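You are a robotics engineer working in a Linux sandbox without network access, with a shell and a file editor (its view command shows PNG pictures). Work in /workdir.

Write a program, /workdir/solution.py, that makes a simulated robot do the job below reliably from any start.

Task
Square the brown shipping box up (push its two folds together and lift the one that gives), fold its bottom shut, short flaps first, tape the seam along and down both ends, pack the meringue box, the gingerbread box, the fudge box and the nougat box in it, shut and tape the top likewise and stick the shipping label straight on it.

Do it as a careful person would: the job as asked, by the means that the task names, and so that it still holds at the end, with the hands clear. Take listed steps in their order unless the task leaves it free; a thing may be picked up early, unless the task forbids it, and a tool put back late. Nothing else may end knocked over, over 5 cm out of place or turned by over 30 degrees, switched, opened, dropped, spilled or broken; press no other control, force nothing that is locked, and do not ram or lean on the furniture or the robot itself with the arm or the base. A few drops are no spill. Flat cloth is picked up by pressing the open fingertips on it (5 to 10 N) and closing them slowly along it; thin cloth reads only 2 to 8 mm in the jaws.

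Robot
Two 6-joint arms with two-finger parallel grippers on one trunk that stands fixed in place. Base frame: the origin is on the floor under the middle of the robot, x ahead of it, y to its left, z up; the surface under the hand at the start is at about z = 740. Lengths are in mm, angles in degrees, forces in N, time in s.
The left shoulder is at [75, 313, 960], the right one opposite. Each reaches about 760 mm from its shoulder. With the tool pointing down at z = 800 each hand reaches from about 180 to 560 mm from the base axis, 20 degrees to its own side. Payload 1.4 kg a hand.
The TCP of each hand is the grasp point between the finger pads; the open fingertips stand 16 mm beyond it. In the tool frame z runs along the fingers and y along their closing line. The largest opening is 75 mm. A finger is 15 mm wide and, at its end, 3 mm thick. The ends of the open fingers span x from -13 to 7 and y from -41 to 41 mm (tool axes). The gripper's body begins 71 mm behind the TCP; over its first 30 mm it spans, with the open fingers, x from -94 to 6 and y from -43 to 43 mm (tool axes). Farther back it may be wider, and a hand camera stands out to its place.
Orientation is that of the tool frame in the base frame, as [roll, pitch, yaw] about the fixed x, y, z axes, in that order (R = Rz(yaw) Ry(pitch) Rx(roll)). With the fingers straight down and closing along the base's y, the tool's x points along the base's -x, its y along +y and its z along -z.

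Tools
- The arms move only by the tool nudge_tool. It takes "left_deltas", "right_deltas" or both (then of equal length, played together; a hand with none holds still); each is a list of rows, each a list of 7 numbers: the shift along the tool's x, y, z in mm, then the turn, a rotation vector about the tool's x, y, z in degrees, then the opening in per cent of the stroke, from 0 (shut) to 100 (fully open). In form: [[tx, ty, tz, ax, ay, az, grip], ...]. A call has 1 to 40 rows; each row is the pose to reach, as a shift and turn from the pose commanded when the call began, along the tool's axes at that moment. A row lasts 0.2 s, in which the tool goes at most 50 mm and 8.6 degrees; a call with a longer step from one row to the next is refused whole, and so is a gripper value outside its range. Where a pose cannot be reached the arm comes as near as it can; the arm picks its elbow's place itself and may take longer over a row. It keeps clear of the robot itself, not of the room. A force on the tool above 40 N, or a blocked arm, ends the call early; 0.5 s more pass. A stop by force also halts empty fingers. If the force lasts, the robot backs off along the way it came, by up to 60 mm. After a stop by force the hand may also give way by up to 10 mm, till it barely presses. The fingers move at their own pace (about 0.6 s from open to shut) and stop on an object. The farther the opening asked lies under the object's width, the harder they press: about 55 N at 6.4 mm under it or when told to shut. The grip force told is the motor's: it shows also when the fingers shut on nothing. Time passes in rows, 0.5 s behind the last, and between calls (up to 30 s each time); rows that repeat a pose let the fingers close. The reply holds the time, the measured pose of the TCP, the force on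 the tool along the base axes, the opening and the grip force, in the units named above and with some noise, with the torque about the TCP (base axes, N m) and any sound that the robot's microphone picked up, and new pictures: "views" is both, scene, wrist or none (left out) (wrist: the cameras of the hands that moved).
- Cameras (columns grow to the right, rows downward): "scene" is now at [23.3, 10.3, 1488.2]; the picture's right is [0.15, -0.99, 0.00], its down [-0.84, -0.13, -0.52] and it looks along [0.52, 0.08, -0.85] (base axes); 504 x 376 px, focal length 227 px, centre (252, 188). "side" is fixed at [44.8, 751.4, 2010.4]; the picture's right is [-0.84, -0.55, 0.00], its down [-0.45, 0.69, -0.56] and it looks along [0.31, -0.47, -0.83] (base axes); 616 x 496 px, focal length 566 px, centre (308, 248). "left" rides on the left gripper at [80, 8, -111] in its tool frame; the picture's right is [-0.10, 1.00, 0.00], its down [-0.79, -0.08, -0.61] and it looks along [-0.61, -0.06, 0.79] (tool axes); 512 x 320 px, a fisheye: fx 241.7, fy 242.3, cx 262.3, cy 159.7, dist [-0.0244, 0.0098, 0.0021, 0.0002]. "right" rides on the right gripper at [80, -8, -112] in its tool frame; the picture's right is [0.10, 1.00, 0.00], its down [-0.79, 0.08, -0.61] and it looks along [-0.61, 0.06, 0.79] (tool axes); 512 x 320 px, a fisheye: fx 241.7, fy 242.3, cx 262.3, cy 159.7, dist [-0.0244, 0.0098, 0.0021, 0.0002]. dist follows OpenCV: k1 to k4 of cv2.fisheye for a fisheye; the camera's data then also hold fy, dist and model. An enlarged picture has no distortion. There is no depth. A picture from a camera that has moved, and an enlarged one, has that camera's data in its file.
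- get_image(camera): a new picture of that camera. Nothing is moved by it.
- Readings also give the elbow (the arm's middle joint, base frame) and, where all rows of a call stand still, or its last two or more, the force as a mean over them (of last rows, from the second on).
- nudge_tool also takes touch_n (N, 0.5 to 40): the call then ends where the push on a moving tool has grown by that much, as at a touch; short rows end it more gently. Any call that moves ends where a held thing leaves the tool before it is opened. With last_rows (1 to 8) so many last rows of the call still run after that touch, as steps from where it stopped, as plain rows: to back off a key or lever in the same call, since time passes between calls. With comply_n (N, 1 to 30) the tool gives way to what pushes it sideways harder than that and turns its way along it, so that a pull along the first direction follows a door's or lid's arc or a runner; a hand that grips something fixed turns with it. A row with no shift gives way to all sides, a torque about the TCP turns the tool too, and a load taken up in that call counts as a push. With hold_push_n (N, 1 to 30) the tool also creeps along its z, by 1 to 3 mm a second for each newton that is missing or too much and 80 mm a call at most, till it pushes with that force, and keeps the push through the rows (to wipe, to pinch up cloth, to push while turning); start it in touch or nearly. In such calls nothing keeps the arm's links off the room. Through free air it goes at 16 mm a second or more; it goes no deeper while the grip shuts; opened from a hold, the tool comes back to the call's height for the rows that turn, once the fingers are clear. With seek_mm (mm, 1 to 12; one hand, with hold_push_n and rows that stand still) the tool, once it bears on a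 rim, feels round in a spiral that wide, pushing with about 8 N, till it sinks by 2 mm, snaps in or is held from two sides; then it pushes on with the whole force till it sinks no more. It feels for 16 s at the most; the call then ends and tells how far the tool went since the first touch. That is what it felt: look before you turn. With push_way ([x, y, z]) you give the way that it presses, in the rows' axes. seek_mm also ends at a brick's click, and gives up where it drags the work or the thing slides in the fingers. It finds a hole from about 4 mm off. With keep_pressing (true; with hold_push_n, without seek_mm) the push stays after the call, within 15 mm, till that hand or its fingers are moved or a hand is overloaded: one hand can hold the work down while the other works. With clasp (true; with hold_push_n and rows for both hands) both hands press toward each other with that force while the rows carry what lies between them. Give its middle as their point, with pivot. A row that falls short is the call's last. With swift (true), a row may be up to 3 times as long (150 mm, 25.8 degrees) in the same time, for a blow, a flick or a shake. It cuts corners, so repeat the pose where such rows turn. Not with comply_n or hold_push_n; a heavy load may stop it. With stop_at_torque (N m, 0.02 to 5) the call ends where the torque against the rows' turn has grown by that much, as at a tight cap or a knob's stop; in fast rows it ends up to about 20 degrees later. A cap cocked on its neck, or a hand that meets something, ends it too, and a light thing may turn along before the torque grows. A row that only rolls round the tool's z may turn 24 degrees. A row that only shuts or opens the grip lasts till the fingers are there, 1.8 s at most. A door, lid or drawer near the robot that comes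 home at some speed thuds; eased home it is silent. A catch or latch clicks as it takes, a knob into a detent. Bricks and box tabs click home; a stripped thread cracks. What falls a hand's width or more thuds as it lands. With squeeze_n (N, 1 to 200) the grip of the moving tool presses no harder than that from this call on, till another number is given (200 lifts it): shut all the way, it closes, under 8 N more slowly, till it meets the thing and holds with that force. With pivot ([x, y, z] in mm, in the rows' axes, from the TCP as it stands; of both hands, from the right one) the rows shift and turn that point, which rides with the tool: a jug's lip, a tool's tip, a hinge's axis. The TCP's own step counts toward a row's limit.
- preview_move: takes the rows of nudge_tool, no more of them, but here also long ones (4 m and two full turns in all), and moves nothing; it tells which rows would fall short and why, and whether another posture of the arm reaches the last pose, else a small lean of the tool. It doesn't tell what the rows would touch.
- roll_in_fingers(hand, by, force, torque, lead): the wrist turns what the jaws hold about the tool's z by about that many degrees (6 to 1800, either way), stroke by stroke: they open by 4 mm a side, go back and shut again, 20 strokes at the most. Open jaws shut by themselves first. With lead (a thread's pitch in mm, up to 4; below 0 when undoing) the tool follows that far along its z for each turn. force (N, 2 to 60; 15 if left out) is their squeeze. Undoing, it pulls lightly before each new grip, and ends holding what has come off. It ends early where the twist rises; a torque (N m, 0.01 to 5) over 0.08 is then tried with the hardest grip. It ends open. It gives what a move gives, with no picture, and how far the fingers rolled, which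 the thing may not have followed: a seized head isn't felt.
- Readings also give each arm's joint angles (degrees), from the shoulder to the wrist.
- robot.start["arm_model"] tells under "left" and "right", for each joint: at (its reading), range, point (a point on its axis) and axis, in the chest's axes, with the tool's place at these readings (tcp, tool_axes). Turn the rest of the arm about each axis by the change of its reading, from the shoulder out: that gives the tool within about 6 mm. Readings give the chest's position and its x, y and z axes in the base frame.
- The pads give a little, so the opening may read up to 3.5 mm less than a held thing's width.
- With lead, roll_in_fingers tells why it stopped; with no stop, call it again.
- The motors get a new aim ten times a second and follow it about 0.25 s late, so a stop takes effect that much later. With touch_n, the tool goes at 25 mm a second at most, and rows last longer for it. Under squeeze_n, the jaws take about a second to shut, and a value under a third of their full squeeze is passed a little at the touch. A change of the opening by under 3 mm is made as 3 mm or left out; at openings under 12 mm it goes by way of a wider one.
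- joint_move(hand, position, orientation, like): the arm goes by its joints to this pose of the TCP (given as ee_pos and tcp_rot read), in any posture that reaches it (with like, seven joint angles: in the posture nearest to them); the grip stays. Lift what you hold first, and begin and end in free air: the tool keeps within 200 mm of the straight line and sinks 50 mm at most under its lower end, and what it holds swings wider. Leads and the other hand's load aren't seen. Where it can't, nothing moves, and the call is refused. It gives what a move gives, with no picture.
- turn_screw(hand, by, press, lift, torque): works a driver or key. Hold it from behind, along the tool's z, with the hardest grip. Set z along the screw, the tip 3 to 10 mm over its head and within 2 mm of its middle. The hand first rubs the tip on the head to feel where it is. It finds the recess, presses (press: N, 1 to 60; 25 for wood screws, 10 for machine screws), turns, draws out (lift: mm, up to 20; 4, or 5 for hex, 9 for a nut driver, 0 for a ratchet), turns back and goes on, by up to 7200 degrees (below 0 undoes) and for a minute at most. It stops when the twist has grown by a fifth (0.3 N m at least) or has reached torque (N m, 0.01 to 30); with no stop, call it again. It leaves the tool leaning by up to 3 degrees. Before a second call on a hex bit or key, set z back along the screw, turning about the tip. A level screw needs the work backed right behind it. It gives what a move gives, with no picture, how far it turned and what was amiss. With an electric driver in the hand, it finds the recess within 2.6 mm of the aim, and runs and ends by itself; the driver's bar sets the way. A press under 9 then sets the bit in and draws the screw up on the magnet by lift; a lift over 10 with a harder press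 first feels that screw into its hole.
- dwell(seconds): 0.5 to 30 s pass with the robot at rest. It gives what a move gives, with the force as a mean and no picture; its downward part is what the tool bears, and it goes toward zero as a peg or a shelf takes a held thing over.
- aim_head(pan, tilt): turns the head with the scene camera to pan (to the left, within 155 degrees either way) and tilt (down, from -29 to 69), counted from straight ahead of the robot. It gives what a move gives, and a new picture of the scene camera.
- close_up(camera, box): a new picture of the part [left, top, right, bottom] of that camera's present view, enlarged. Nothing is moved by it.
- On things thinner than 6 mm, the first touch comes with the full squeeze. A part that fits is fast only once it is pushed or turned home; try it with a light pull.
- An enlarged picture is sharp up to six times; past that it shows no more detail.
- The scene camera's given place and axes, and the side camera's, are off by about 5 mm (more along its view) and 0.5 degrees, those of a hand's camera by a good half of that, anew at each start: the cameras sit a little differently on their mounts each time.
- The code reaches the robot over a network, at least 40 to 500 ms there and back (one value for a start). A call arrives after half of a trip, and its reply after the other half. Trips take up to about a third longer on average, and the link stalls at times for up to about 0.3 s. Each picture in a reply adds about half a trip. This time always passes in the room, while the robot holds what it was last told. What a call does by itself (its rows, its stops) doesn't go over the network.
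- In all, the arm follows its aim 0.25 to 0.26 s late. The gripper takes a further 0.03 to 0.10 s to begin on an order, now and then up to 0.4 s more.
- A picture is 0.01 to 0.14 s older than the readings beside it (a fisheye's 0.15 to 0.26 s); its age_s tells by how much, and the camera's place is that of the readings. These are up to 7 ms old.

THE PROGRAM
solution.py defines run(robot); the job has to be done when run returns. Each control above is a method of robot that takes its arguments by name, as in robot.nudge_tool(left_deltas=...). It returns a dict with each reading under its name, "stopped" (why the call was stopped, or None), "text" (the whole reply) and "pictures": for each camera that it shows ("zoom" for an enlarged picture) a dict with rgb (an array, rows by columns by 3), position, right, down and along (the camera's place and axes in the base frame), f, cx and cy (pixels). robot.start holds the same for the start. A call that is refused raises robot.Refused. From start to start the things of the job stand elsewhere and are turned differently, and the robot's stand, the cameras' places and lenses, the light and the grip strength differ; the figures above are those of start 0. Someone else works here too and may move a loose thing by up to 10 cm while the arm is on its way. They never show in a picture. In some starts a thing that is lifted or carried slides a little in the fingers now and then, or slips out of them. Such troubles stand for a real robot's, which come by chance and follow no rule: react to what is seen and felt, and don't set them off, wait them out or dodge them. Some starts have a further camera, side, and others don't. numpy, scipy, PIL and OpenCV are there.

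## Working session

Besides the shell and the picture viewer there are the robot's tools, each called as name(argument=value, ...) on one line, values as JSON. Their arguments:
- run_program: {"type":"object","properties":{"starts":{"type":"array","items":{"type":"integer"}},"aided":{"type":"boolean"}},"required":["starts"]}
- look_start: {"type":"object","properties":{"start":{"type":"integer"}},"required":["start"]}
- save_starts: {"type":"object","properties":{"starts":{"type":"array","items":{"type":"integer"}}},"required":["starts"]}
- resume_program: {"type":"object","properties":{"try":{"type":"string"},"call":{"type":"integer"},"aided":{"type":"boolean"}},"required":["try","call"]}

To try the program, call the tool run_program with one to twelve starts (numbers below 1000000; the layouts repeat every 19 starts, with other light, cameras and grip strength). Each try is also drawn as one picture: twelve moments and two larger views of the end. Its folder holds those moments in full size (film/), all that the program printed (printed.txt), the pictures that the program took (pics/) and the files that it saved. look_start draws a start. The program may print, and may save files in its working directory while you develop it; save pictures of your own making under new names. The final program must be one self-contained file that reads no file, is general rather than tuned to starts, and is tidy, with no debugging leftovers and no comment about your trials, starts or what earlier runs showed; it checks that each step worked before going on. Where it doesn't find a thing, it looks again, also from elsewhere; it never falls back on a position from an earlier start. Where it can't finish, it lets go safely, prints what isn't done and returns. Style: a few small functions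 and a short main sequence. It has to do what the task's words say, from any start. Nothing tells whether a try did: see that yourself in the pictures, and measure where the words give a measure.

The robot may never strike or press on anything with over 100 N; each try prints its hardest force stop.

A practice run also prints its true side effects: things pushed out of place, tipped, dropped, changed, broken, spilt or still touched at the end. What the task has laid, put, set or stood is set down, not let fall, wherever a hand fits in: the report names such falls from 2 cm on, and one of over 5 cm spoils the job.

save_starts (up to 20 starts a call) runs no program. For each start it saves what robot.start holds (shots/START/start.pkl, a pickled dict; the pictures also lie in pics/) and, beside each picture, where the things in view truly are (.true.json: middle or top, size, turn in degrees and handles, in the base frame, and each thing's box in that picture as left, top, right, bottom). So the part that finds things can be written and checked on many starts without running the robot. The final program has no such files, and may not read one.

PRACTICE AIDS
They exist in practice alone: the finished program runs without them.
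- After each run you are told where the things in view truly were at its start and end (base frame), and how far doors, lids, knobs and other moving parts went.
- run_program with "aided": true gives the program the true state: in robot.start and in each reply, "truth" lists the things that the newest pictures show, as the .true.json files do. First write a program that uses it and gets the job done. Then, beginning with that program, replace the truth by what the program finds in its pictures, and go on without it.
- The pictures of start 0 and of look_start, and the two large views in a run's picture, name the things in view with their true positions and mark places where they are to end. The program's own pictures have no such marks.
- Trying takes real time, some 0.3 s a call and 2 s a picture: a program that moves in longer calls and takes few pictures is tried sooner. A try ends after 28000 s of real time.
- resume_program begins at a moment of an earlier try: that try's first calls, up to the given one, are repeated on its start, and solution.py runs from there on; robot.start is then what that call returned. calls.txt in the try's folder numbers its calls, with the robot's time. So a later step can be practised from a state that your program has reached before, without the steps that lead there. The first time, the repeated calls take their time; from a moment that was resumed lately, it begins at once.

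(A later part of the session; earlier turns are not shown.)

View /workdir/view/a.png

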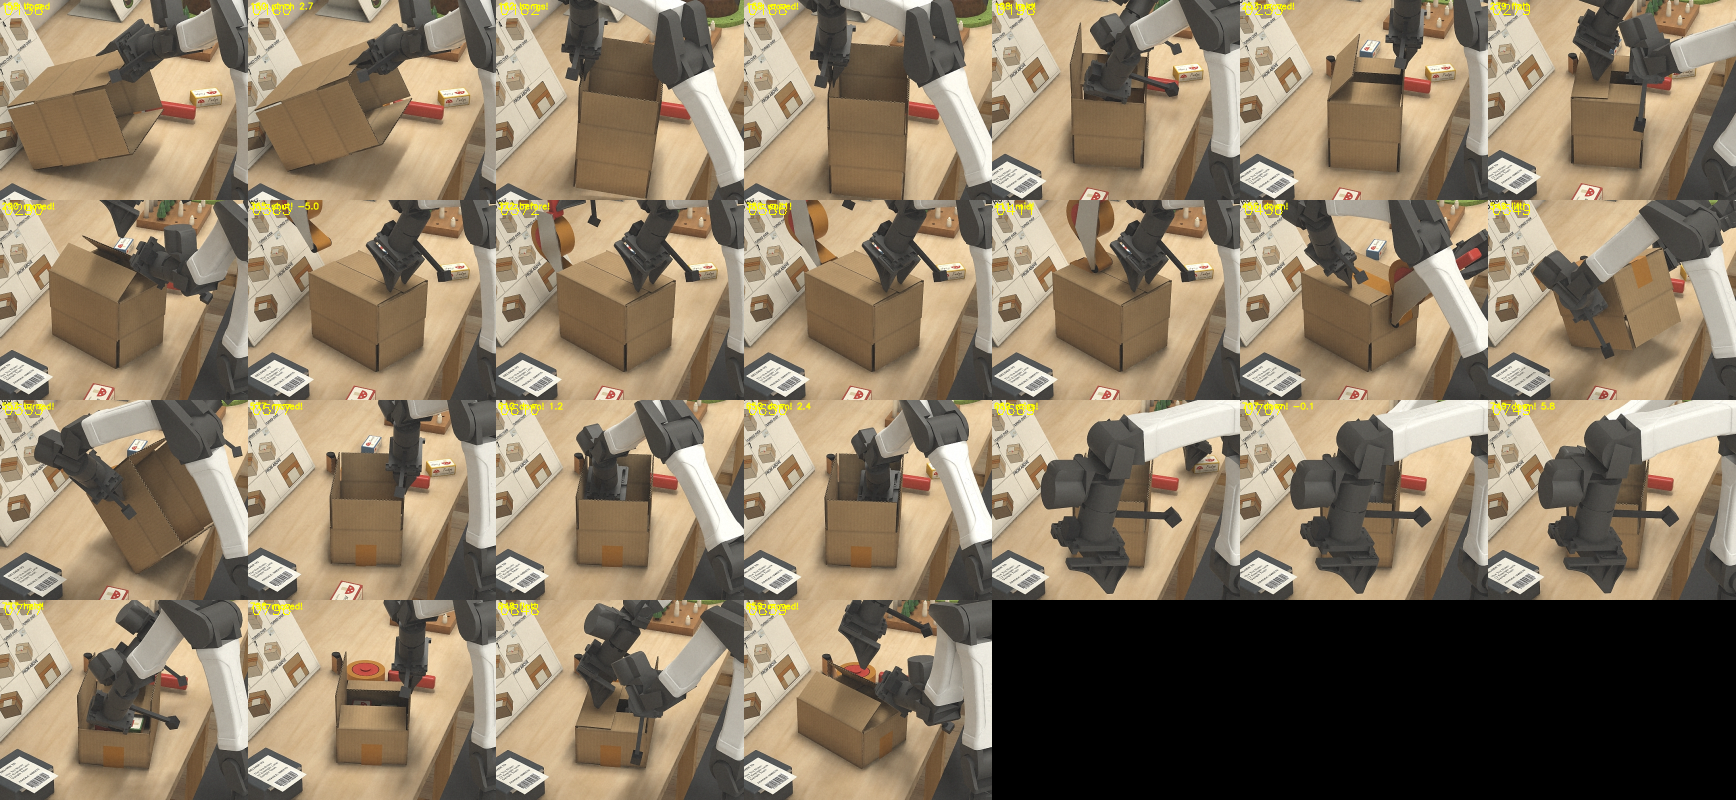

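```bash
cd /workdir && wc -l src/*.py && cat src/e_square.py
```

```text
   94 src/a_geom.py
  118 src/b_vision.py
  513 src/c_robot.py
  112 src/d_a_things.py
  145 src/d_b_box.py
  187 src/e_square.py
   52 src/f_clasp.py
  171 src/g_flaps.py
  104 src/h_gun.py
  152 src/i_tape.py
   75 src/j_pack.py
   83 src/k_label.py
   57 src/m_main.py
 1863 total

# ---------------------------------------------------------------- squaring up

SKEWS = (3, 90, 20, 50, 84, 96, 72, 61, 40, 30, 11)
LEDGE = 46.0     # where along the near edge the lower long flap is pinned


def pin(bench, out, z, pitch, lean):
    """The left hand's shut tips at the upper short flap's near edge."""
    return bench @ hand((CARD - BRIM - out, LEDGE, z), 0, pitch, 90, -lean)


def fork(bench, skew, along, pitch, lean):
    """The right hand with the right fold between its open fingers."""
    fold = np.array([along, -SLOT - 2 * SHORT * cos(skew), 2 * SHORT * sin(skew) + 2 * CARD])
    behind = np.interp(skew, (3, 90, 120, 150), (2, 3, 11, 24))
    return bench @ hand(fold - (0, behind, 14), pitch=pitch, lean=lean) @ shift(y=7.5 / sin(lean))


def pin_trouble(rig, bench, way=(60, 5)):
    return rig.trouble("left", [pin(bench, 20, 7, *way), pin(bench, -14, 12, *way)], rig.around(BOX), 0)


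def fork_trouble(rig, bench, stages, way=(-15, 80, 20)):
    forks = [fork(bench @ shift(y=y), skew, *way) for y, skew in stages]
    return rig.trouble("right", forks, rig.around(BOX), 15 / sin(way[2]))


def forking(rig, bench, stages, alongs):
    """Where along the fold and how steeply the right hand best forks it; the fingers are set for that."""
    ways = [(along, pitch, lean) for lean in (24, 16) for pitch in (85, 78, 70, 92, 62, 54) for along in alongs]
    way = easiest(ways, lambda way: fork_trouble(rig, bench, stages, way))
    rig.grip({"left": 0, "right": 15 / sin(way[2])})
    return way


def slide_flat(rig, bench, spot):
    """Press on the flat box with both hands, and slide it to a spot."""
    def pressers(T, z=0, way=None):
        along, pitch = way or pressing
        return {side: T @ hand((along, 65 * sign, 12.5 + z), 0, pitch, lean=-12 * sign) for side, sign in WAYS.items()}

    pressing = easiest([(along, pitch) for along in (0, 35, -35, 70, 105) for pitch in (75, 84, 66)], lambda way: max(
        rig.trouble(side, [T], rig.around(BOX), 0) for P in (bench, spot) for z in (0, 80) for side, T in pressers(P, z, way).items()))
    rig.grip(dict.fromkeys(HANDS, 0))
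    rig.travel(pressers(bench, 80))
    rig.move(pressers(bench, 15))
    confirm(rig, BOX)
    heights = rig.touch(pressers(bench))
    starts, ends = ({side: shift(z=heights[side]) @ T for side, T in pressers(P).items()} for P in (bench, spot))
    rig.move(starts, 30, dict.fromkeys(HANDS, -7 * Z))
    for side in HANDS:
        rig.arms[side].trim = 2.8 * unit((ends[side] - starts[side])[:3, 3])
    rig.reach(ends, dict.fromkeys(HANDS, -7 * Z), within=5)
    dev(rig, "slid!")
    rig.ease({side: [rig.pose(side), shift(z=80) @ rig.pose(side)] for side in HANDS})
    rig.remember(BOX, spot, lying(3))
    rig.park()


def make_room(rig, bench):
    """Get the flat box to where both hands can get at it, unless it lies so; returns its bench frame."""
    def trouble(spot):
        gaps = [clearance(carried(between(bench, spot, t), rim), rig.around(BOX)) for t in (0, 0.3, 0.6, 1)]
        forks = min(fork_trouble(rig, spot, [(-10, 2), (-142, 138)], (along, 74, 24)) for along in (-40, 0))
        stop = rig.trouble("left", [spot @ hand((-15, FOLD + 14, 0), 0, 74)], rig.around(BOX), 0)
        return pin_trouble(rig, spot) + forks + stop + 2 * (min(gaps[0], 12) - min(*gaps, 12))

    rim = np.pad(dotted(oblong(BRIM, FOLD, 8), 20)[0], ((0, 0), (0, 1)))
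    spots = [shift(x, bench[1, 3] + y, TABLE) @ turn(Z, yaw) for x in (405, 430, 455, 480) if x > min(bench[0, 3], 420)
             for y in range(-60, 61, 10) for yaw in (-8, 0, 8, 16)]
    spot = easiest(sorted(spots, key=lambda spot: np.dot(apart(spot, shift(435, bench[1, 3] / 2, TABLE)), (1, 3))), trouble)
    for bearable in (4, 10):
        log("room", spot[:2, 3], heading(spot[:3, 0]), round(trouble(bench)), round(trouble(spot)))
        if trouble(bench) > trouble(spot) + bearable or abs(heading(bench[:3, 0])) > 20:
            slide_flat(rig, bench, spot)
            bench, _ = find_lying(rig, (3,))
    return bench


def pin_ledge(rig, bench, way, top):
    """From the top of the flat box, bring the left tips round onto the lower flap where it juts out."""
    below, out = 3, 0
    for _ in range(3):
        rig.ease({"left": [pin(bench, out - 6, top + 9, *way), pin(bench, out + 18, top + 9, *way),
                           pin(bench, out + 18, top - below, *way)]}, 40)
        rig.settle("left")
        rig.move({"left": pin(bench, out - 8, top - below, *way)}, 25)
        log("at", at(inv(bench), rig.pose("left")[:3, 3]) - (CARD - BRIM - 0, LEDGE, top))
        rig.move({"left": pin(bench, out - 22, top - 11, *way)}, 15)
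        sunk = 8 - rig.touch({"left": pin(bench, out - 22, top - 8, *way)})["left"]
        log("sunk", sunk, at(inv(bench), rig.pose("left")[:3, 3]) - (CARD - BRIM - 0, LEDGE, top))
        dev(rig, "landed")
        if not 4 < sunk < 9:
            below, out = below + 2 * np.sign(6 - sunk), out - (5 if sunk < 6 else 16)
        elif rig.bear({"left": rig.pose("left")}, {"left": 3 * bench[:3, 0] - 16 * Z})["left"][2, 3] > -4.5:
            return
        else:
            out -= 16
    raise Miss("the fingers find no hold on the lower flap")


def prise(rig, bench):
    """Take the folds off their dead centre: hold the lower layer down, push the right fold in and lift it."""
    pinning = easiest([(pitch, lean) for pitch in (52, 57, 62, 68) for lean in (5, 15)], lambda way: pin_trouble(rig, bench, way))
    way, left = forking(rig, bench, [(-10, 2), (0, 46)], (-25, 0, 25)), bench[:3, 1]
    landing = {"left": pin(bench, -14, 12.5, *pinning), "right": fork(bench @ shift(y=-10), 2, *way)}
    rig.travel({side: shift(z=100) @ T for side, T in landing.items()})
    rig.move({side: shift(z=22) @ T for side, T in landing.items()})
    confirm(rig, BOX)
    rig.settle(*HANDS)
    heights = rig.touch(landing)
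    pin_ledge(rig, bench, pinning, 12.5 + heights["left"])
    level = shift(z=heights["right"]) @ bench
    level = rig.bear({"right": fork(level, 2, *way)}, {"right": 4 * left - 3 * Z})["right"] @ level
    dev(rig, "pinned")
    for skew, speed in ((7, 15), (15, 30), (25, 50), (36, 50), (46, 50)):
        rig.move({"right": fork(level, skew, *way)}, speed, {"right": 4 * left})
        dev(rig, "up%d" % skew)
    rig.rest(6)
    dev(rig, "held!")
    rig.move({"right": [fork(level, skew, *way) for skew in (32, 19)]}, 60, {"right": left})
    off = fork(level @ shift(y=-8), 16, *way)
    rig.ease({"left": [rig.goal("left"), shift(z=100) @ rig.goal("left") @ shift(z=-20)], "right": [off, shift(z=100) @ off]}, 80)
    rig.park()


def erect(rig, bench, first):
    """Push the folds together, lift the right one and take it past square, since the card springs back."""
    def slide(skew):
        return np.interp(skew, (max(first, 55), 100), (0, 2 * SHORT * (cos(first) - cos(85))))

    def stop(skew, way=None):
        along, pitch = way or stopping
        tip = (along, FOLD + 2 - slide(skew), np.interp(skew, (55, 70), (0, 13)))
        return levels["left"] @ hand(tip, pitch=pitch, lean=-np.interp(skew, (45, 85, 115), (0, 33, 53)))

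    def lifter(skew):
        return fork(levels["right"] @ shift(y=-slide(skew)), skew, *way)

    left, levels = bench[:3, 1], dict.fromkeys(HANDS, bench)
    ways = [(along, pitch) for pitch in (85, 78, 70, 92, 62, 54) for along in (-15, 10, -38, 35)]
    stopping = easiest(ways, lambda way: rig.trouble(
        "left", [frame(12 * left) @ stop(first, way), stop(55, way), stop(115, way)], rig.around(BOX), 0))
    way = forking(rig, bench, [(-9, first), (-slide(90), 90), (-slide(138), 138)], (-15, 10, -38, 35))
    beside = {"left": frame(12 * left) @ stop(first), "right": frame(-9 * left) @ lifter(first)}
    rig.travel({side: shift(z=100) @ T for side, T in beside.items()})
    rig.move({side: shift(z=22) @ T for side, T in beside.items()})
    confirm(rig, BOX)
    rig.settle(*HANDS)
    rig.move({"right": shift(z=-3) @ beside["right"]}, 40)
    if first < 55:
        levels["left"] = shift(z=rig.touch({"left": beside["left"]})["left"]) @ bench
        rig.move({"left": stop(first)}, 30)
    slips = rig.bear({"left": stop(first), "right": shift(z=-3) @ lifter(first)},
                     {"left": -4 * left - 5 * Z * (first < 55), "right": 4 * left})
    levels = {side: frame(left * (slips[side][:3, 3] @ left)) @ levels[side] for side in HANDS}
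    dev(rig, "squeeze")
    for skew in (skew for skew in (12, 25, 40, 55, 70, 85, 100, 115) if skew > first + 4):
        ahead, down = np.interp(skew, (100, 115), (4, 3)), np.interp(skew, (12, 70, 100, 115), (0, 2, 4, 6))
        rig.move({"left": stop(skew), "right": lifter(skew)}, 60,
                 {"left": -ahead * left - 5 * Z * (skew <= 55), "right": ahead * left - down * Z})
        dev(rig, "th%d" % skew)
        if skew == 55:
            check(find_lying(rig, (55, 45, 17))[1] > 17, "the folds don't give")
    rig.move({"right": lifter(115)}, push={"right": left - 7 * Z})
    rig.ease({"left": [stop(115) @ shift(z=-10), shift(z=20) @ stop(115) @ shift(z=-60)]}, 100)
    rig.remember(BOX, bench @ shift(y=-slide(115)), lying(115))
    rig.park("left")
    for skew, down in ((125, 5), (140, 3)):
        rig.move({"right": lifter(skew)}, 60, {"right": 0.5 * left - down * Z})
    rig.rest(22)
    dev(rig, "held!")
    rig.ease({"right": [lifter(125), lifter(110), lifter(95), frame(40 * Z - 40 * left) @ lifter(90)]})
    rig.remember(BOX, rig.places[BOX], lying(90))
    rig.park()


def square_up(rig):
    bench, skew = find_lying(rig, SKEWS)
    if skew < 10:
        prise(rig, make_room(rig, bench))
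        bench, skew = find_lying(rig, (17, 3, 7, 12, 23, 30))
        check(skew > 5, "the folds stay flat")
    if skew < 80:
        erect(rig, bench, skew)
        check(find_lying(rig, SKEWS)[1] > 80, "the box doesn't stay square")
```

```bash
cd /workdir && cat src/c_robot.py
```

```text
# ---------------------------------------------------------------- the arms

JOINTS = [0, 1, 3, 4, 5, 6]                           # the readings that belong to real joints
STIFFNESS = np.radians([80, 80, 80, 12, 12, 12]) * 1000  # N mm per degree
FRICTION = np.array([0.3, 0.9, 0.9, 0.9, 0.9, 0.7])   # degrees by which a joint trails its command
HOME = np.array([0.0, 0, 90, 0, 90, 0])               # upper arm upright, hand straight ahead
PARKED = np.array([-42.0, 0, 95, 75, 90, 0])
SHOWN = np.array([[26, 54, 48, 79, 90, 35], [-17, 40, 66, 75, 38, -102], [-27, 36, 70, 67, 42, 16],
                  [-39, 6, 125, 54, 45, 1], [1, 1, 103, 76, 90, 44], [8, -23, 131, 43, 36, -66],
                  [6, -43, 159, 13, 36, -87], [44, -10, 153, -38, 56, -68], [24, 21, 115, -27, 39, -56],
                  [20, 30, 90, 35, 50, -30]], float)   # postures in which the head sees both fingertips
TIP = 16.0                                            # a hand's frame lies this far beyond the TCP
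FREE = np.zeros(3)
OTHER, WAYS = {"left": "right", "right": "left"}, {"left": 1, "right": -1}
ROOM = [block(np.eye(4), (100, -900, 0), (1000, 900, TABLE + 75)),   # what lies on the table, and the easel behind
        block(shift(630, 0, TABLE) @ turn(Y, 30), (0, -450, 0), (300, 450, 300))]
TRUNK = [block(np.eye(4), (-100, -420, 0), (125, 420, 835)), block(np.eye(4), (-40, -35, 0), (30, 35, 1600)),
         *(block(shift(y=y), (0, -80, 0), (105, 80, 930)) for y in (-313, 313))]
BULK = np.array([(0, 0, -186, 85), (85, 0, -130, 40), (-45, 67, -102, 34), (-45, -67, -102, 34)])   # kept off the trunk


class Miss(Exception):
    """A step didn't work."""


def check(condition, trouble):
    if not condition:
        raise Miss(trouble)


def hand(tip, toward=0, pitch=90, roll=0, lean=0):
    """A hand frame whose fingers point along this heading and so far down, leaning to the right.

    Unrolled, the camera is below the hand; a roll of 90 takes it to the left.
    """
    return frame(tip) @ turn(Z, toward) @ turn(X, lean) @ turn(Y, 90 + pitch) @ turn(Z, roll)


def hand_blocks(T, opening=75):
    """The room that a hand takes up."""
    side = opening / 2
    return [block(T, low, high) for low, high in (
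        ((-30, -side - 8, -35), (6, side + 8, 0)), ((-65, -side - 18, -60), (6, side + 18, -35)),
        ((-100, -side - 42, -125), (8, side + 42, -60)), ((-80, -36, -250), (0, 36, -125)),
        ((0, -25, -160), (112, 25, -105)))]


def hand_balls(opening):
    """Balls (x, y, z, radius) that cover a hand."""
    finger = np.array([(0, 1, -4, 5), (-6, 3, -20, 9), (0, 5, -38, 7), (-31, 5, -39, 8), (-45, 8, -55, 10),
                       (-4, 12, -72, 11), (-85, 10, -82, 14)]) + (0, opening / 2, 0, 0)
    side = np.vstack([finger, (-80, 30, -105, 18), (-45, 30, -105, 18), (-10, 30, -105, 18)])
    return np.vstack([side, side * (1, -1, 1, 1), (-45, 0, -140, 40), (25, 0, -150, 10), (50, 0, -145, 10),
                      (88, 0, -130, 26)])


def carried(T, balls):
    return np.c_[at(T, balls[:, :3]), balls[:, 3]]


def clearance(balls, blocks):
    """The least gap between balls and blocks; below 0 where they overlap."""
    gaps = [np.inf]
    for T, half in blocks:
        d = np.abs((balls[:, :3] - T[:3, 3]) @ T[:3, :3]) - half
        gaps.append((np.linalg.norm(np.maximum(d, 0), axis=1) + np.minimum(d.max(1), 0) - balls[:, 3]).min())
    return min(gaps)


def easiest(options, trouble):
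    """The earliest of the options that gives about as little trouble as any."""
    best = (np.inf, None)
    for i, option in enumerate(options):
        if best[0] > 8 * i / len(options):
            best = min(best, (trouble(option) + 8 * i / len(options), i))
    log("easiest", best[1], [o for o in options[best[1]] if np.ndim(o) == 0] if isinstance(options[0], tuple) else options[best[1]] if np.ndim(options[0]) == 0 else "", round(best[0], 1))
    return options[best[1]]


class Arm:
    """One arm: its geometry, how far it truly is from its readings, and what it was last told."""

    def __init__(self, start, side):
        model, chest = start["arm_model"][side], np.array(start["chest position"])
        self.zero, self.limits = np.array(model["at"])[JOINTS], (np.array(model["range"])[JOINTS] + (1, -1)).T
        self.pivots, self.axes = np.array(model["point"])[JOINTS] + chest, unit(np.array(model["axis"])[JOINTS])
        self.tool = aim(model["tcp"] + chest, *np.array(model["tool_axes"])[[2, 0]])
        self.home = self.chain(HOME)
        self.error = np.zeros(9)                      # joint offsets and a shift of the shoulder
        self.read = self.goal = self.told = np.array(start[side + "_joint angles"])[JOINTS]
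        self.lead, self.bias = np.zeros(6), np.zeros(6)
        self.push, self.trim, self.grip = np.zeros(3), np.zeros(3), 100.0
        self.camera = moved(inv(self.chain(self.read)[0]), start["pictures"][side])
        self.hold()

    def hold(self, name=None, grasp=np.eye(4), balls=(), load=(FREE, 0), point=FREE):
        """Note what the hand holds, and in which grasp.

        In the thing's frame, balls cover it, load is its middle and weight, and point where it pushes.
        """
        self.thing, self.grasp, self.held = name, grasp, carried(inv(grasp), np.reshape(balls, (-1, 4)))
        self.load, self.point = (at(inv(grasp), load[0]), load[1]), at(inv(grasp), point)

    def chain(self, q):
        """The TCP's frame, the joints' places and their axes, as the robot reckons them."""
        T, pivots, axes = np.eye(4), [], []
        for pivot, axis, angle in zip(self.pivots, self.axes, q - self.zero):
            pivots.append(at(T, pivot))
            axes.append(T[:3, :3] @ axis)
            T = T @ turn(axis, angle, pivot)
        return T @ self.tool, np.array(pivots), np.array(axes)

    def pose(self, q):
        """Where the hand truly is at these readings."""
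        return frame(self.error[6:]) @ self.chain(q + self.error[:6])[0] @ shift(z=TIP)

    def jacobian(self, q, point):
        """How far a point of the hand moves for a degree of each joint."""
        T, pivots, axes = self.chain(q + self.error[:6])
        return np.radians(np.cross(axes, at(T, TIP * Z + point) - pivots)).T

    def solve(self, T):
        """The readings that put the hand at T, and by how much T lies beyond the arm's length."""
        home, (base, shoulder, elbow, pitch, yaw, roll), axes = self.home
        motion, hand_way = frame(-self.error[6:]) @ T @ inv(home @ shift(z=TIP)), axes[0, 2]
        wrist = at(motion, (yaw[0], roll[1], roll[2])) - base
        down, left, spin = Rotation.from_matrix((turn(Z, -heading(wrist)) @ motion)[:3, :3]).as_euler("YZX", True)
        upper, fore, span = (complex(v[0], v[2]) for v in (
            elbow - shoulder, pitch - elbow, (np.hypot(*wrist[:2]), 0, wrist[2]) + base - shoulder
            - (yaw - pitch)[0] * np.array([cos(down), 0, -sin(down)])))
        bend = np.arccos(np.clip((abs(span) ** 2 - abs(upper) ** 2 - abs(fore) ** 2) / abs(2 * upper * fore), -1, 1))
        first = np.angle((abs(upper) + abs(fore) * np.exp(-1j * bend)) * upper / span, True)
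        second = np.degrees(bend) + np.angle(fore / upper, True)
        q = HOME + (hand_way * heading(wrist), first, second, down - first - second, -hand_way * left, hand_way * spin)
        return q - self.error[:6], max(abs(span) - abs(upper) - abs(fore) + 4, 0)

    def strain(self, path):
        """How ill a list of poses suits the arm: 0 if all are easy, over 14 if one can't be reached."""
        worst = 0
        for T in np.reshape(path, (-1, 4, 4)):
            q, beyond = self.solve(T)
            room = np.minimum(q - self.limits[0], self.limits[1] - q).min()
            gap = clearance(carried(T, BULK), TRUNK)
            worst = max(worst, beyond + max(13 - room, 0) + max(-gap, 0))
        return worst

    def give(self, q):
        """How far the soft joints must be told beyond q to bear the load and push as wanted."""
        middle, weight = self.load
        return np.degrees(self.push @ self.jacobian(q, self.point) + weight * self.jacobian(q, middle)[2]) / STIFFNESS

    def firmer(self, most):
        """The push, up to most, that takes up the better part of what the tip lags behind its goal."""
        J = self.jacobian(self.goal, self.point)
        softness = J * np.degrees(1 / STIFFNESS) @ J.T + np.eye(3)
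        push = self.push + 0.8 * np.linalg.solve(softness, at(self.pose(self.goal) - self.pose(self.read), self.point))
        return push * min(1, most / (np.linalg.norm(push) + 1e-9))

    def catch_up(self, force, most):
        """Trim the push, up to most, by what the tip lags behind its goal across the force; returns that lag."""
        J = self.jacobian(self.goal, self.point)
        across = np.eye(3) - np.outer(force, force) / (force @ force + 1e-9)
        lag = across @ at(self.pose(self.goal) - self.pose(self.read), self.point)
        self.trim = across @ (self.trim + 0.7 * np.linalg.solve(J * np.degrees(1 / STIFFNESS) @ J.T + np.eye(3), lag))
        self.trim *= min(1, most / (np.linalg.norm(self.trim) + 1e-9))
        return np.linalg.norm(lag)

    def command(self, q):
        """The command that brings the arm to q, ahead of it by the joints' friction."""
        self.lead, self.goal = np.clip(self.lead + 6 * (q - self.goal), -FRICTION, FRICTION), q
        return np.clip(q + self.lead + self.bias + self.give(q), *self.limits)

    def balls(self, q, opening=None):
        T, pivots, _ = self.chain(q + self.error[:6])
        links = np.vstack([np.linspace(pivots[1:3], pivots[2:4], 7).reshape(-1, 3), pivots[4:]])
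        own = carried(T @ shift(z=TIP), np.vstack([hand_balls(0.75 * self.grip if opening is None else opening), self.held]))
        return carried(frame(self.error[6:]), np.vstack([np.c_[links, np.full(len(links), 44)], own]))

    def blocks(self):
        pivots = self.chain(self.read + self.error[:6])[1] + self.error[6:]
        links = [block(aim(a, b - a, X + Y), (-42, -42, -35), (42, 42, np.linalg.norm(b - a) + 35))
                 for a, b in zip(pivots[1:5], pivots[2:])]
        return links + hand_blocks(self.pose(self.read), 0.75 * self.grip)


class Rig:
    """The robot, moved by true poses of its fingertips."""

    def __init__(self, robot):
        self.robot, self.last = robot, robot.start
        self.arms = {side: Arm(robot.start, side) for side in HANDS}
        self.camera, self.camera_error = robot.start["pictures"]["scene"], np.eye(4)
        self.places, self.shapes, self.rooms = {}, {}, {}   # by name, a thing's frame, its shape and the blocks round it
        self.sounds, self.berths = "", list(BERTHS)

    def remember(self, name, T, shape, room=None):
        self.places[name], self.shapes[name], self.rooms[name] = T, shape, placed(T, room or shape.solids)
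        return T

    def around(self, *but):
        """The blocks round the things on the table."""
        return [b for name, blocks in self.rooms.items() if name not in but for b in blocks]

    def note(self, reply):
        self.last = reply
        self.sounds += "".join(line for line in reply["text"].splitlines() if "heard" in line)
        for side, arm in self.arms.items():
            arm.read = np.array(reply[side + "_joint angles"])[JOINTS]
        return reply

    def pose(self, side):
        return self.arms[side].pose(self.arms[side].read)

    def goal(self, side):
        return self.arms[side].pose(self.arms[side].goal)

    def opening(self, side):
        return self.last[side + "_opening"]

    def anchor(self, side):
        """Tell the arm to stay where it is, so that its command is known."""
        arm = self.arms[side]
        q = arm.read
        T = arm.chain(q)[0]
        angles = Rotation.from_matrix(T[:3, :3]).as_euler("xyz", degrees=True)
        self.note(self.robot.joint_move(hand=side, position=T[:3, 3].tolist(), orientation=angles.tolist()))
        arm.told = arm.goal = q
        arm.lead, arm.bias, arm.push = np.zeros(6), np.zeros(6), np.zeros(3)

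    def play(self, commands, **options):
        """Send equally long lists of joint commands as rows, split where a step is too long."""
        rows = {side: [] for side in commands}
        for step in zip(*commands.values()):
            ends = {side: ((rows[side] or [self.arms[side].told])[-1], q) for side, q in zip(commands, step)}
            size = max(np.max(np.array(apart(*map(self.arms[side].pose, pair))) / (46, 7.8))
                       for side, pair in ends.items())
            for side, (a, b) in ends.items():
                rows[side] += list(np.linspace(a, b, int(size) + 2)[1:])
        for first in range(0, len(rows[side]), 40):
            deltas = {}
            for side in rows:
                arm, part = self.arms[side], rows[side][first:first + 40]
                base = inv(arm.chain(arm.told)[0])
                deltas[side + "_deltas"] = [[*D[:3, 3].tolist(), *rotvec(D).tolist(), arm.grip]
                                            for D in (base @ arm.chain(q)[0] for q in part)]
                arm.told = part[-1]
            reply = self.note(self.robot.nudge_tool(**deltas, **options))
            if reply["stopped"] or "short" in reply["text"]:
                log("STOP", reply["stopped"], [line for line in reply["text"].splitlines() if "short" in line])
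                for side in rows:
                    self.anchor(side)
                return check(not reply["stopped"], reply["stopped"])

    def move(self, paths, speed=150, push=None):
        """Take the hands through their lists of poses, straight from one to the next, at speed mm/s.

        push gives for a hand the force that its tip is to exert by the end of the first leg.
        """
        paths = {side: [self.goal(side), *np.reshape(path, (-1, 4, 4))] for side, path in paths.items()}
        commands = {side: [] for side in paths}
        for leg in zip(*(zip(path, path[1:]) for path in paths.values())):
            size = max(max(far, 5 * angle) for far, angle in (apart(*ends) for ends in leg))
            count = max(int(size / (0.2 * speed)) + 1, 4 if push else 1)
            for side, ends in zip(paths, leg):
                arm = self.arms[side]
                pushes = np.linspace(arm.push, (push or {}).get(side, arm.push), count + 1)
                for i in range(1, count + 1):
                    q, miss = arm.solve(between(*ends, i / count))
                    if miss > 2 or (q < arm.limits[0]).any() or (q > arm.limits[1]).any():
                        unreach(side, round(miss), q)
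                    q = np.clip(q, *arm.limits)
                    arm.push = pushes[i]
                    commands[side].append(arm.command(q))
            push = None
        self.play(commands)

    def reach(self, poses, forces=None, most=6, within=3, speed=40):
        """Move to poses, pushing up to most newtons harder till the tips are within so many mm of them.

        forces gives for a hand the force with which it bears on the work: that way the work stops it.
        """
        forces = {side: np.array((forces or {}).get(side, FREE), float) for side in poses}
        for _ in range(4):
            self.move(poses, speed, {side: forces[side] + self.arms[side].trim for side in poses})
            if max([self.arms[side].catch_up(forces[side], most) for side in poses]) < within:
                return True
        return False

    def touch(self, poses):
        """Lower the hands step by step till they stall on what lies at about these poses; returns how far above those."""
        heights, before = {}, dict.fromkeys(poses, np.inf)
        for z in range(-4, -35, -6):
            going = {side: T for side, T in poses.items() if side not in heights}
            self.move({side: [shift(z=z) @ T] * 2 for side, T in going.items()}, 30)
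            for side, T in going.items():
                height = self.pose(side)[2, 3] - T[2, 3]
                if height > z + 7 and height > before[side] - 2:
                    heights[side] = height
                before[side] = height
            if len(heights) == len(poses):
                self.move({side: shift(z=heights[side]) @ T for side, T in poses.items()}, 30)
                log("touch", z, {side: round(float(h), 1) for side, h in heights.items()})
                return heights
        raise Miss("the fingers touch nothing")

    def bear(self, poses, forces):
        """Push on what lies at about these poses, and stay where that stops the hands; returns their shifts from the poses."""
        self.move(poses, 30, {side: forces[side] * Z / 2 for side in poses})
        self.move({side: [T] * 2 for side, T in poses.items()}, 30, forces)
        shifts = {side: frame(self.pose(side)[:3, 3] - T[:3, 3]) for side, T in poses.items()}
        log("bear", {side: S[:3, 3] for side, S in shifts.items()})
        self.move({side: shifts[side] @ T for side, T in poses.items()}, 30)
        return shifts

    def press(self, side, force):
        """Stay, and push with this force."""
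        self.arms[side].trim = FREE
        self.move({side: self.goal(side)}, push={side: force})

    def ease(self, paths, speed=60):
        """Move, and stop pushing."""
        for side in paths:
            self.arms[side].trim = FREE
        self.move(paths, speed, dict.fromkeys(paths, FREE))

    def trouble(self, side, poses, blocks, opening):
        """How ill these poses suit the arm, and how much too near to the blocks they take it."""
        arm = self.arms[side]
        gap = min(clearance(arm.balls(arm.solve(T)[0], opening), blocks) for T in poses)
        return arm.strain(poses) + max(12 - gap, 0)

    def swing(self, postures):
        """Take the arms to these joint angles, each joint at an even pace."""
        count = int(max(np.abs(q - self.arms[side].goal).max() for side, q in postures.items()) / 6) + 1
        steps = {side: np.linspace(self.arms[side].goal, q, count + 1)[1:] for side, q in postures.items()}
        self.play({side: [self.arms[side].command(q) for q in steps[side]] for side in steps})

    def route(self, side, end):
        """Joint angles on the way to end that keep clear of the things, the other arm and the trunk."""
        arm, other = self.arms[side], self.arms[OTHER[side]]
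        blocks, others = ROOM + self.around(), other.balls(other.goal)

        def gap(q):
            balls = arm.balls(q)
            to_other = np.linalg.norm(balls[:, None, :3] - others[:, :3], axis=2) - balls[:, 3:] - others[:, 3]
            return min(clearance(balls, blocks), to_other.min() - 10, clearance(balls[13:], TRUNK) - 5)

        def steps(vias):
            stops = [arm.goal, *vias, end]
            return np.vstack([np.linspace(a, b, int(np.abs(b - a).max() / 5) + 2)[1:] for a, b in zip(stops, stops[1:])])

        def cost(vias):
            path = steps(vias)
            gone = np.cumsum(np.abs(np.diff(path, axis=0, prepend=[arm.goal]))[:, :4].max(1))
            wanted = np.minimum(30, np.minimum(first + gone, last + gone[-1] - gone)) - 3
            return sum(max(want - gap(q), 0) for want, q in zip(wanted, path)), len(path)

        first, last, random = gap(arm.goal), gap(end), np.random.default_rng(0)
        line, best = np.linspace(arm.goal, end, 6)[[1, 4]], ((np.inf, 0), None)
        for i in range(150):
            vias = line - 9 * i * np.array([0, 1, 0, -0.5, 0, 0]) if i < 5 else best[1] + random.normal(0, 7, (2, 6))
            vias = np.clip(vias, *arm.limits)
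            best = min(best, (cost(vias), vias), key=lambda b: b[0][0] + b[0][1] / 4)
            if best[0][0] < 4:
                break
        if i > 5: log("route", side, i, best[0], first, last)
        return steps(best[1])

    def travel(self, targets):
        """Take each hand in turn through free air to a pose, or to joint angles."""
        for side, target in targets.items():
            arm = self.arms[side]
            if np.ndim(target) == 2 and arm.strain(target) > 13: unreach(side, "travel", *arm.solve(target))
            end = np.clip(arm.solve(target)[0] if np.ndim(target) == 2 else target, *arm.limits)
            arm.push = arm.trim = FREE
            self.play({side: [arm.command(q) for q in self.route(side, end)]})

    def park(self, *sides):
        self.travel({side: PARKED for side in sides or HANDS if np.abs(self.arms[side].goal - PARKED).max() > 1})

    def withdraw(self):
        """Stop pushing, let go of all that isn't carried, lift the hands clear and park them."""
        busy = [side for side in HANDS if np.abs(self.arms[side].goal - PARKED).max() > 1]
        for side in reversed(busy):
            self.anchor(side)
        for side in busy:
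            arm, T = self.arms[side], self.pose(side)
            if self.opening(side) < 8 and arm.thing != LABEL:
                arm.hold()
            if not arm.thing:
                self.grip({side: min(self.opening(side) + 12, 75)})
            T = T @ shift(z=-50 * (T[2, 2] > -0.65 and not arm.thing))
            self.ease({side: [T, shift(z=np.clip(TABLE + 330 - T[2, 3], 40, 150) if not arm.thing else 150) @ T]})
            self.park(side)

    def settle(self, *sides):
        """In free air, correct the commands till the hands stand where they should."""
        for _ in range(4):
            commands = {}
            for side in sides:
                arm = self.arms[side]
                miss = arm.goal - arm.read
                if apart(self.pose(side), self.goal(side))[0] > 1.5 or np.abs(miss).max() > 0.7:
                    off = np.abs(miss) > 0.15
                    lead = np.where(off, FRICTION * np.sign(miss), arm.lead)
                    q = arm.told + off * (miss + 0.8 * (lead - arm.lead) * (lead * arm.lead <= 0))
                    arm.lead, arm.bias = lead, q - arm.goal - lead - arm.give(arm.goal)
                    commands[side] = [np.clip(q, *arm.limits)] * 2
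            if not commands:
                return
            self.play(commands)

    def grip(self, openings, squeeze=200):
        """Open or shut the fingers to so many millimetres."""
        for side, opening in openings.items():
            self.arms[side].grip = float(np.clip(opening / 0.75, 0, 100))
        self.play({side: [self.arms[side].told] * 4 for side in openings}, squeeze_n=squeeze)

    def rest(self, seconds=0.6):
        self.note(self.robot.dwell(seconds=seconds))

    def look(self, point, radius, side=None):
        """A close-up of what lies within radius of a point, from the head or from the hand on one side."""
        point, error, view = np.array(point, float), self.camera_error, moved(self.camera_error, self.camera)
        if side:
            arm, tcp = self.arms[side], self.pose(side) @ shift(z=-TIP)
            error, view = tcp @ inv(arm.chain(arm.read)[0]), moved(tcp, arm.camera)
        size, pixel = np.array(view["rgb"].shape[1::-1]), project(view, point)
        half = np.minimum(size / size[1] * radius * scale(view, point), size / 2).astype(int)
        if side:
            off = (pixel - size / 2) / view["f"]
            pixel = size / 2 + view["f"] * unit(off) * np.arctan(np.linalg.norm(off))
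        middle = np.clip(pixel, half, size - half).astype(int)
        reply = self.robot.close_up(camera=side or "scene", box=np.r_[middle - half, middle + half].tolist())
        return moved(error, reply["pictures"]["zoom"])

    def blocks(self):
        """The parts of the robot that may hide something from the head."""
        return [block(np.eye(4), (0, -420, 0), (168, 420, 835))] + [b for arm in self.arms.values() for b in arm.blocks()]


# ---------------------------------------------------------------- calibration

def finger_corners(side, opening):
    """The corners of the last 36 mm of a finger in the hand's frame: four at its tip, then four behind."""
    section = np.array([[5, 0, 0], [-6, 0, 0], [5, 2.5, 0], [-6, 2, 0],
                        [5.5, 0, -36], [-37, 0, -36], [5.5, 9.5, -36], [-37, 9, -36]])
    return (section + (0, opening / 2, 0)) * (1, side, 1)


def finger_match(picture, corners, reach):
    """How well a dark finger with these corners fits, for every shift of up to reach pixels."""
    pixels = project(picture, corners)
    low = np.floor(pixels.min(0)).astype(int) - 8
    size = np.ceil(pixels.max(0)).astype(int) + 8 - low
    shape, root = np.zeros(size[::-1] * 3, np.uint8), np.ones(size[::-1], np.uint8)
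    cv2.fillConvexPoly(shape, cv2.convexHull((((pixels - low) * 3 + 1) * 16).astype(np.int32)), 255, shift=4)
    cv2.fillConvexPoly(root, cv2.convexHull((pixels[4:] - low).astype(np.int32)), 0)
    shape = cv2.GaussianBlur(cv2.resize(shape, tuple(size), interpolation=cv2.INTER_AREA) / 255, (0, 0), 1)
    weight = np.clip(cv2.distanceTransform(root, cv2.DIST_L2, 3) / 8 - 0.5, 0, 1)
    outline = (-np.dstack(np.gradient(shape)) * weight[..., None]).astype(np.float32)
    slope = np.dstack(np.gradient(cv2.GaussianBlur(np.log(picture["rgb"].max(2) + np.float32(10)), (0, 0), 0.8)))
    slope /= np.linalg.norm(slope, axis=2, keepdims=True) + 0.1
    window = cv2.warpAffine(slope, np.c_[np.eye(2), reach - low], tuple(size + 2 * reach))
    return cv2.matchTemplate(window, outline, cv2.TM_CCORR) / np.linalg.norm(outline, axis=2).sum()


def find_fingertips(picture, T, opening, reach, slack):
    """The pixels of both fingertips, sought within reach mm of the pose T; None if they don't show."""
    reach, slack = (int(mm * scale(picture, T[:3, 3])) for mm in (reach, slack))
    fingers = [at(T, finger_corners(side, opening)) for side in (-1, 1)]
    fits = [finger_match(picture, corners, reach + slack) for corners in fingers]
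    both = sum(cv2.dilate(fit, np.ones((2 * slack + 1,) * 2)) for fit in fits)[slack:-slack, slack:-slack]
    u, v = cv2.minMaxLoc(cv2.GaussianBlur(both, (0, 0), 2))[3]
    peaks = [cv2.minMaxLoc(fit[v:v + 2 * slack + 1, u:u + 2 * slack + 1]) for fit in fits]
    if min(peak[1] for peak in peaks) < 0.33:
        return None
    return np.array([project(picture, corners[:4].mean(0)) + peak[3] + (u, v) - reach - slack
                     for corners, peak in zip(fingers, peaks)])


def fit_arm(arm, views):
    """Find an arm's errors from (readings, opening, picture) views of its fingertips; True if they agree."""
    def misses(error):
        arm.error, found = error, []
        for q, opening, picture, pixels in seen:
            tips = at(arm.pose(q), [finger_corners(side, opening)[:4].mean(0) for side in (-1, 1)])
            miss = (project(picture, tips) - pixels) / scale(picture, tips[0])
            found += [miss.mean(0), (miss[0] - miss[1]) / 0.6]
        return np.concatenate(found + [error / (1, 1.5, 1.5, 4, 3, 3, 20, 10, 8)])

    for reach, slack in ((38, 5), (12, 3), (4, 2)):
        seen = [(q, opening, picture, find_fingertips(picture, arm.pose(q), opening, reach, slack))
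                for q, opening, picture in views]
        seen = [view for view in seen if view[3] is not None]
        fit = least_squares(misses, arm.error, loss="soft_l1")
        arm.error = fit.x
    log("cal", len(seen), fit.fun[:-9].std(), fit.x)
    return len(seen) >= 6 and np.median(np.abs(fit.fun)) < 1.5


def calibrate(rig, side):
    """Show a hand to the head in several postures, and learn how far it is from its readings."""
    views = []
    rig.grip({side: 75})
    for q in SHOWN:
        rig.swing({side: q})
        rig.rest()
        views.append((rig.arms[side].read, rig.opening(side), rig.look(rig.pose(side)[:3, 3], 80)))
    rig.swing({side: PARKED})
    check(fit_arm(rig.arms[side], views), f"the {side} fingertips can't be made out")
```

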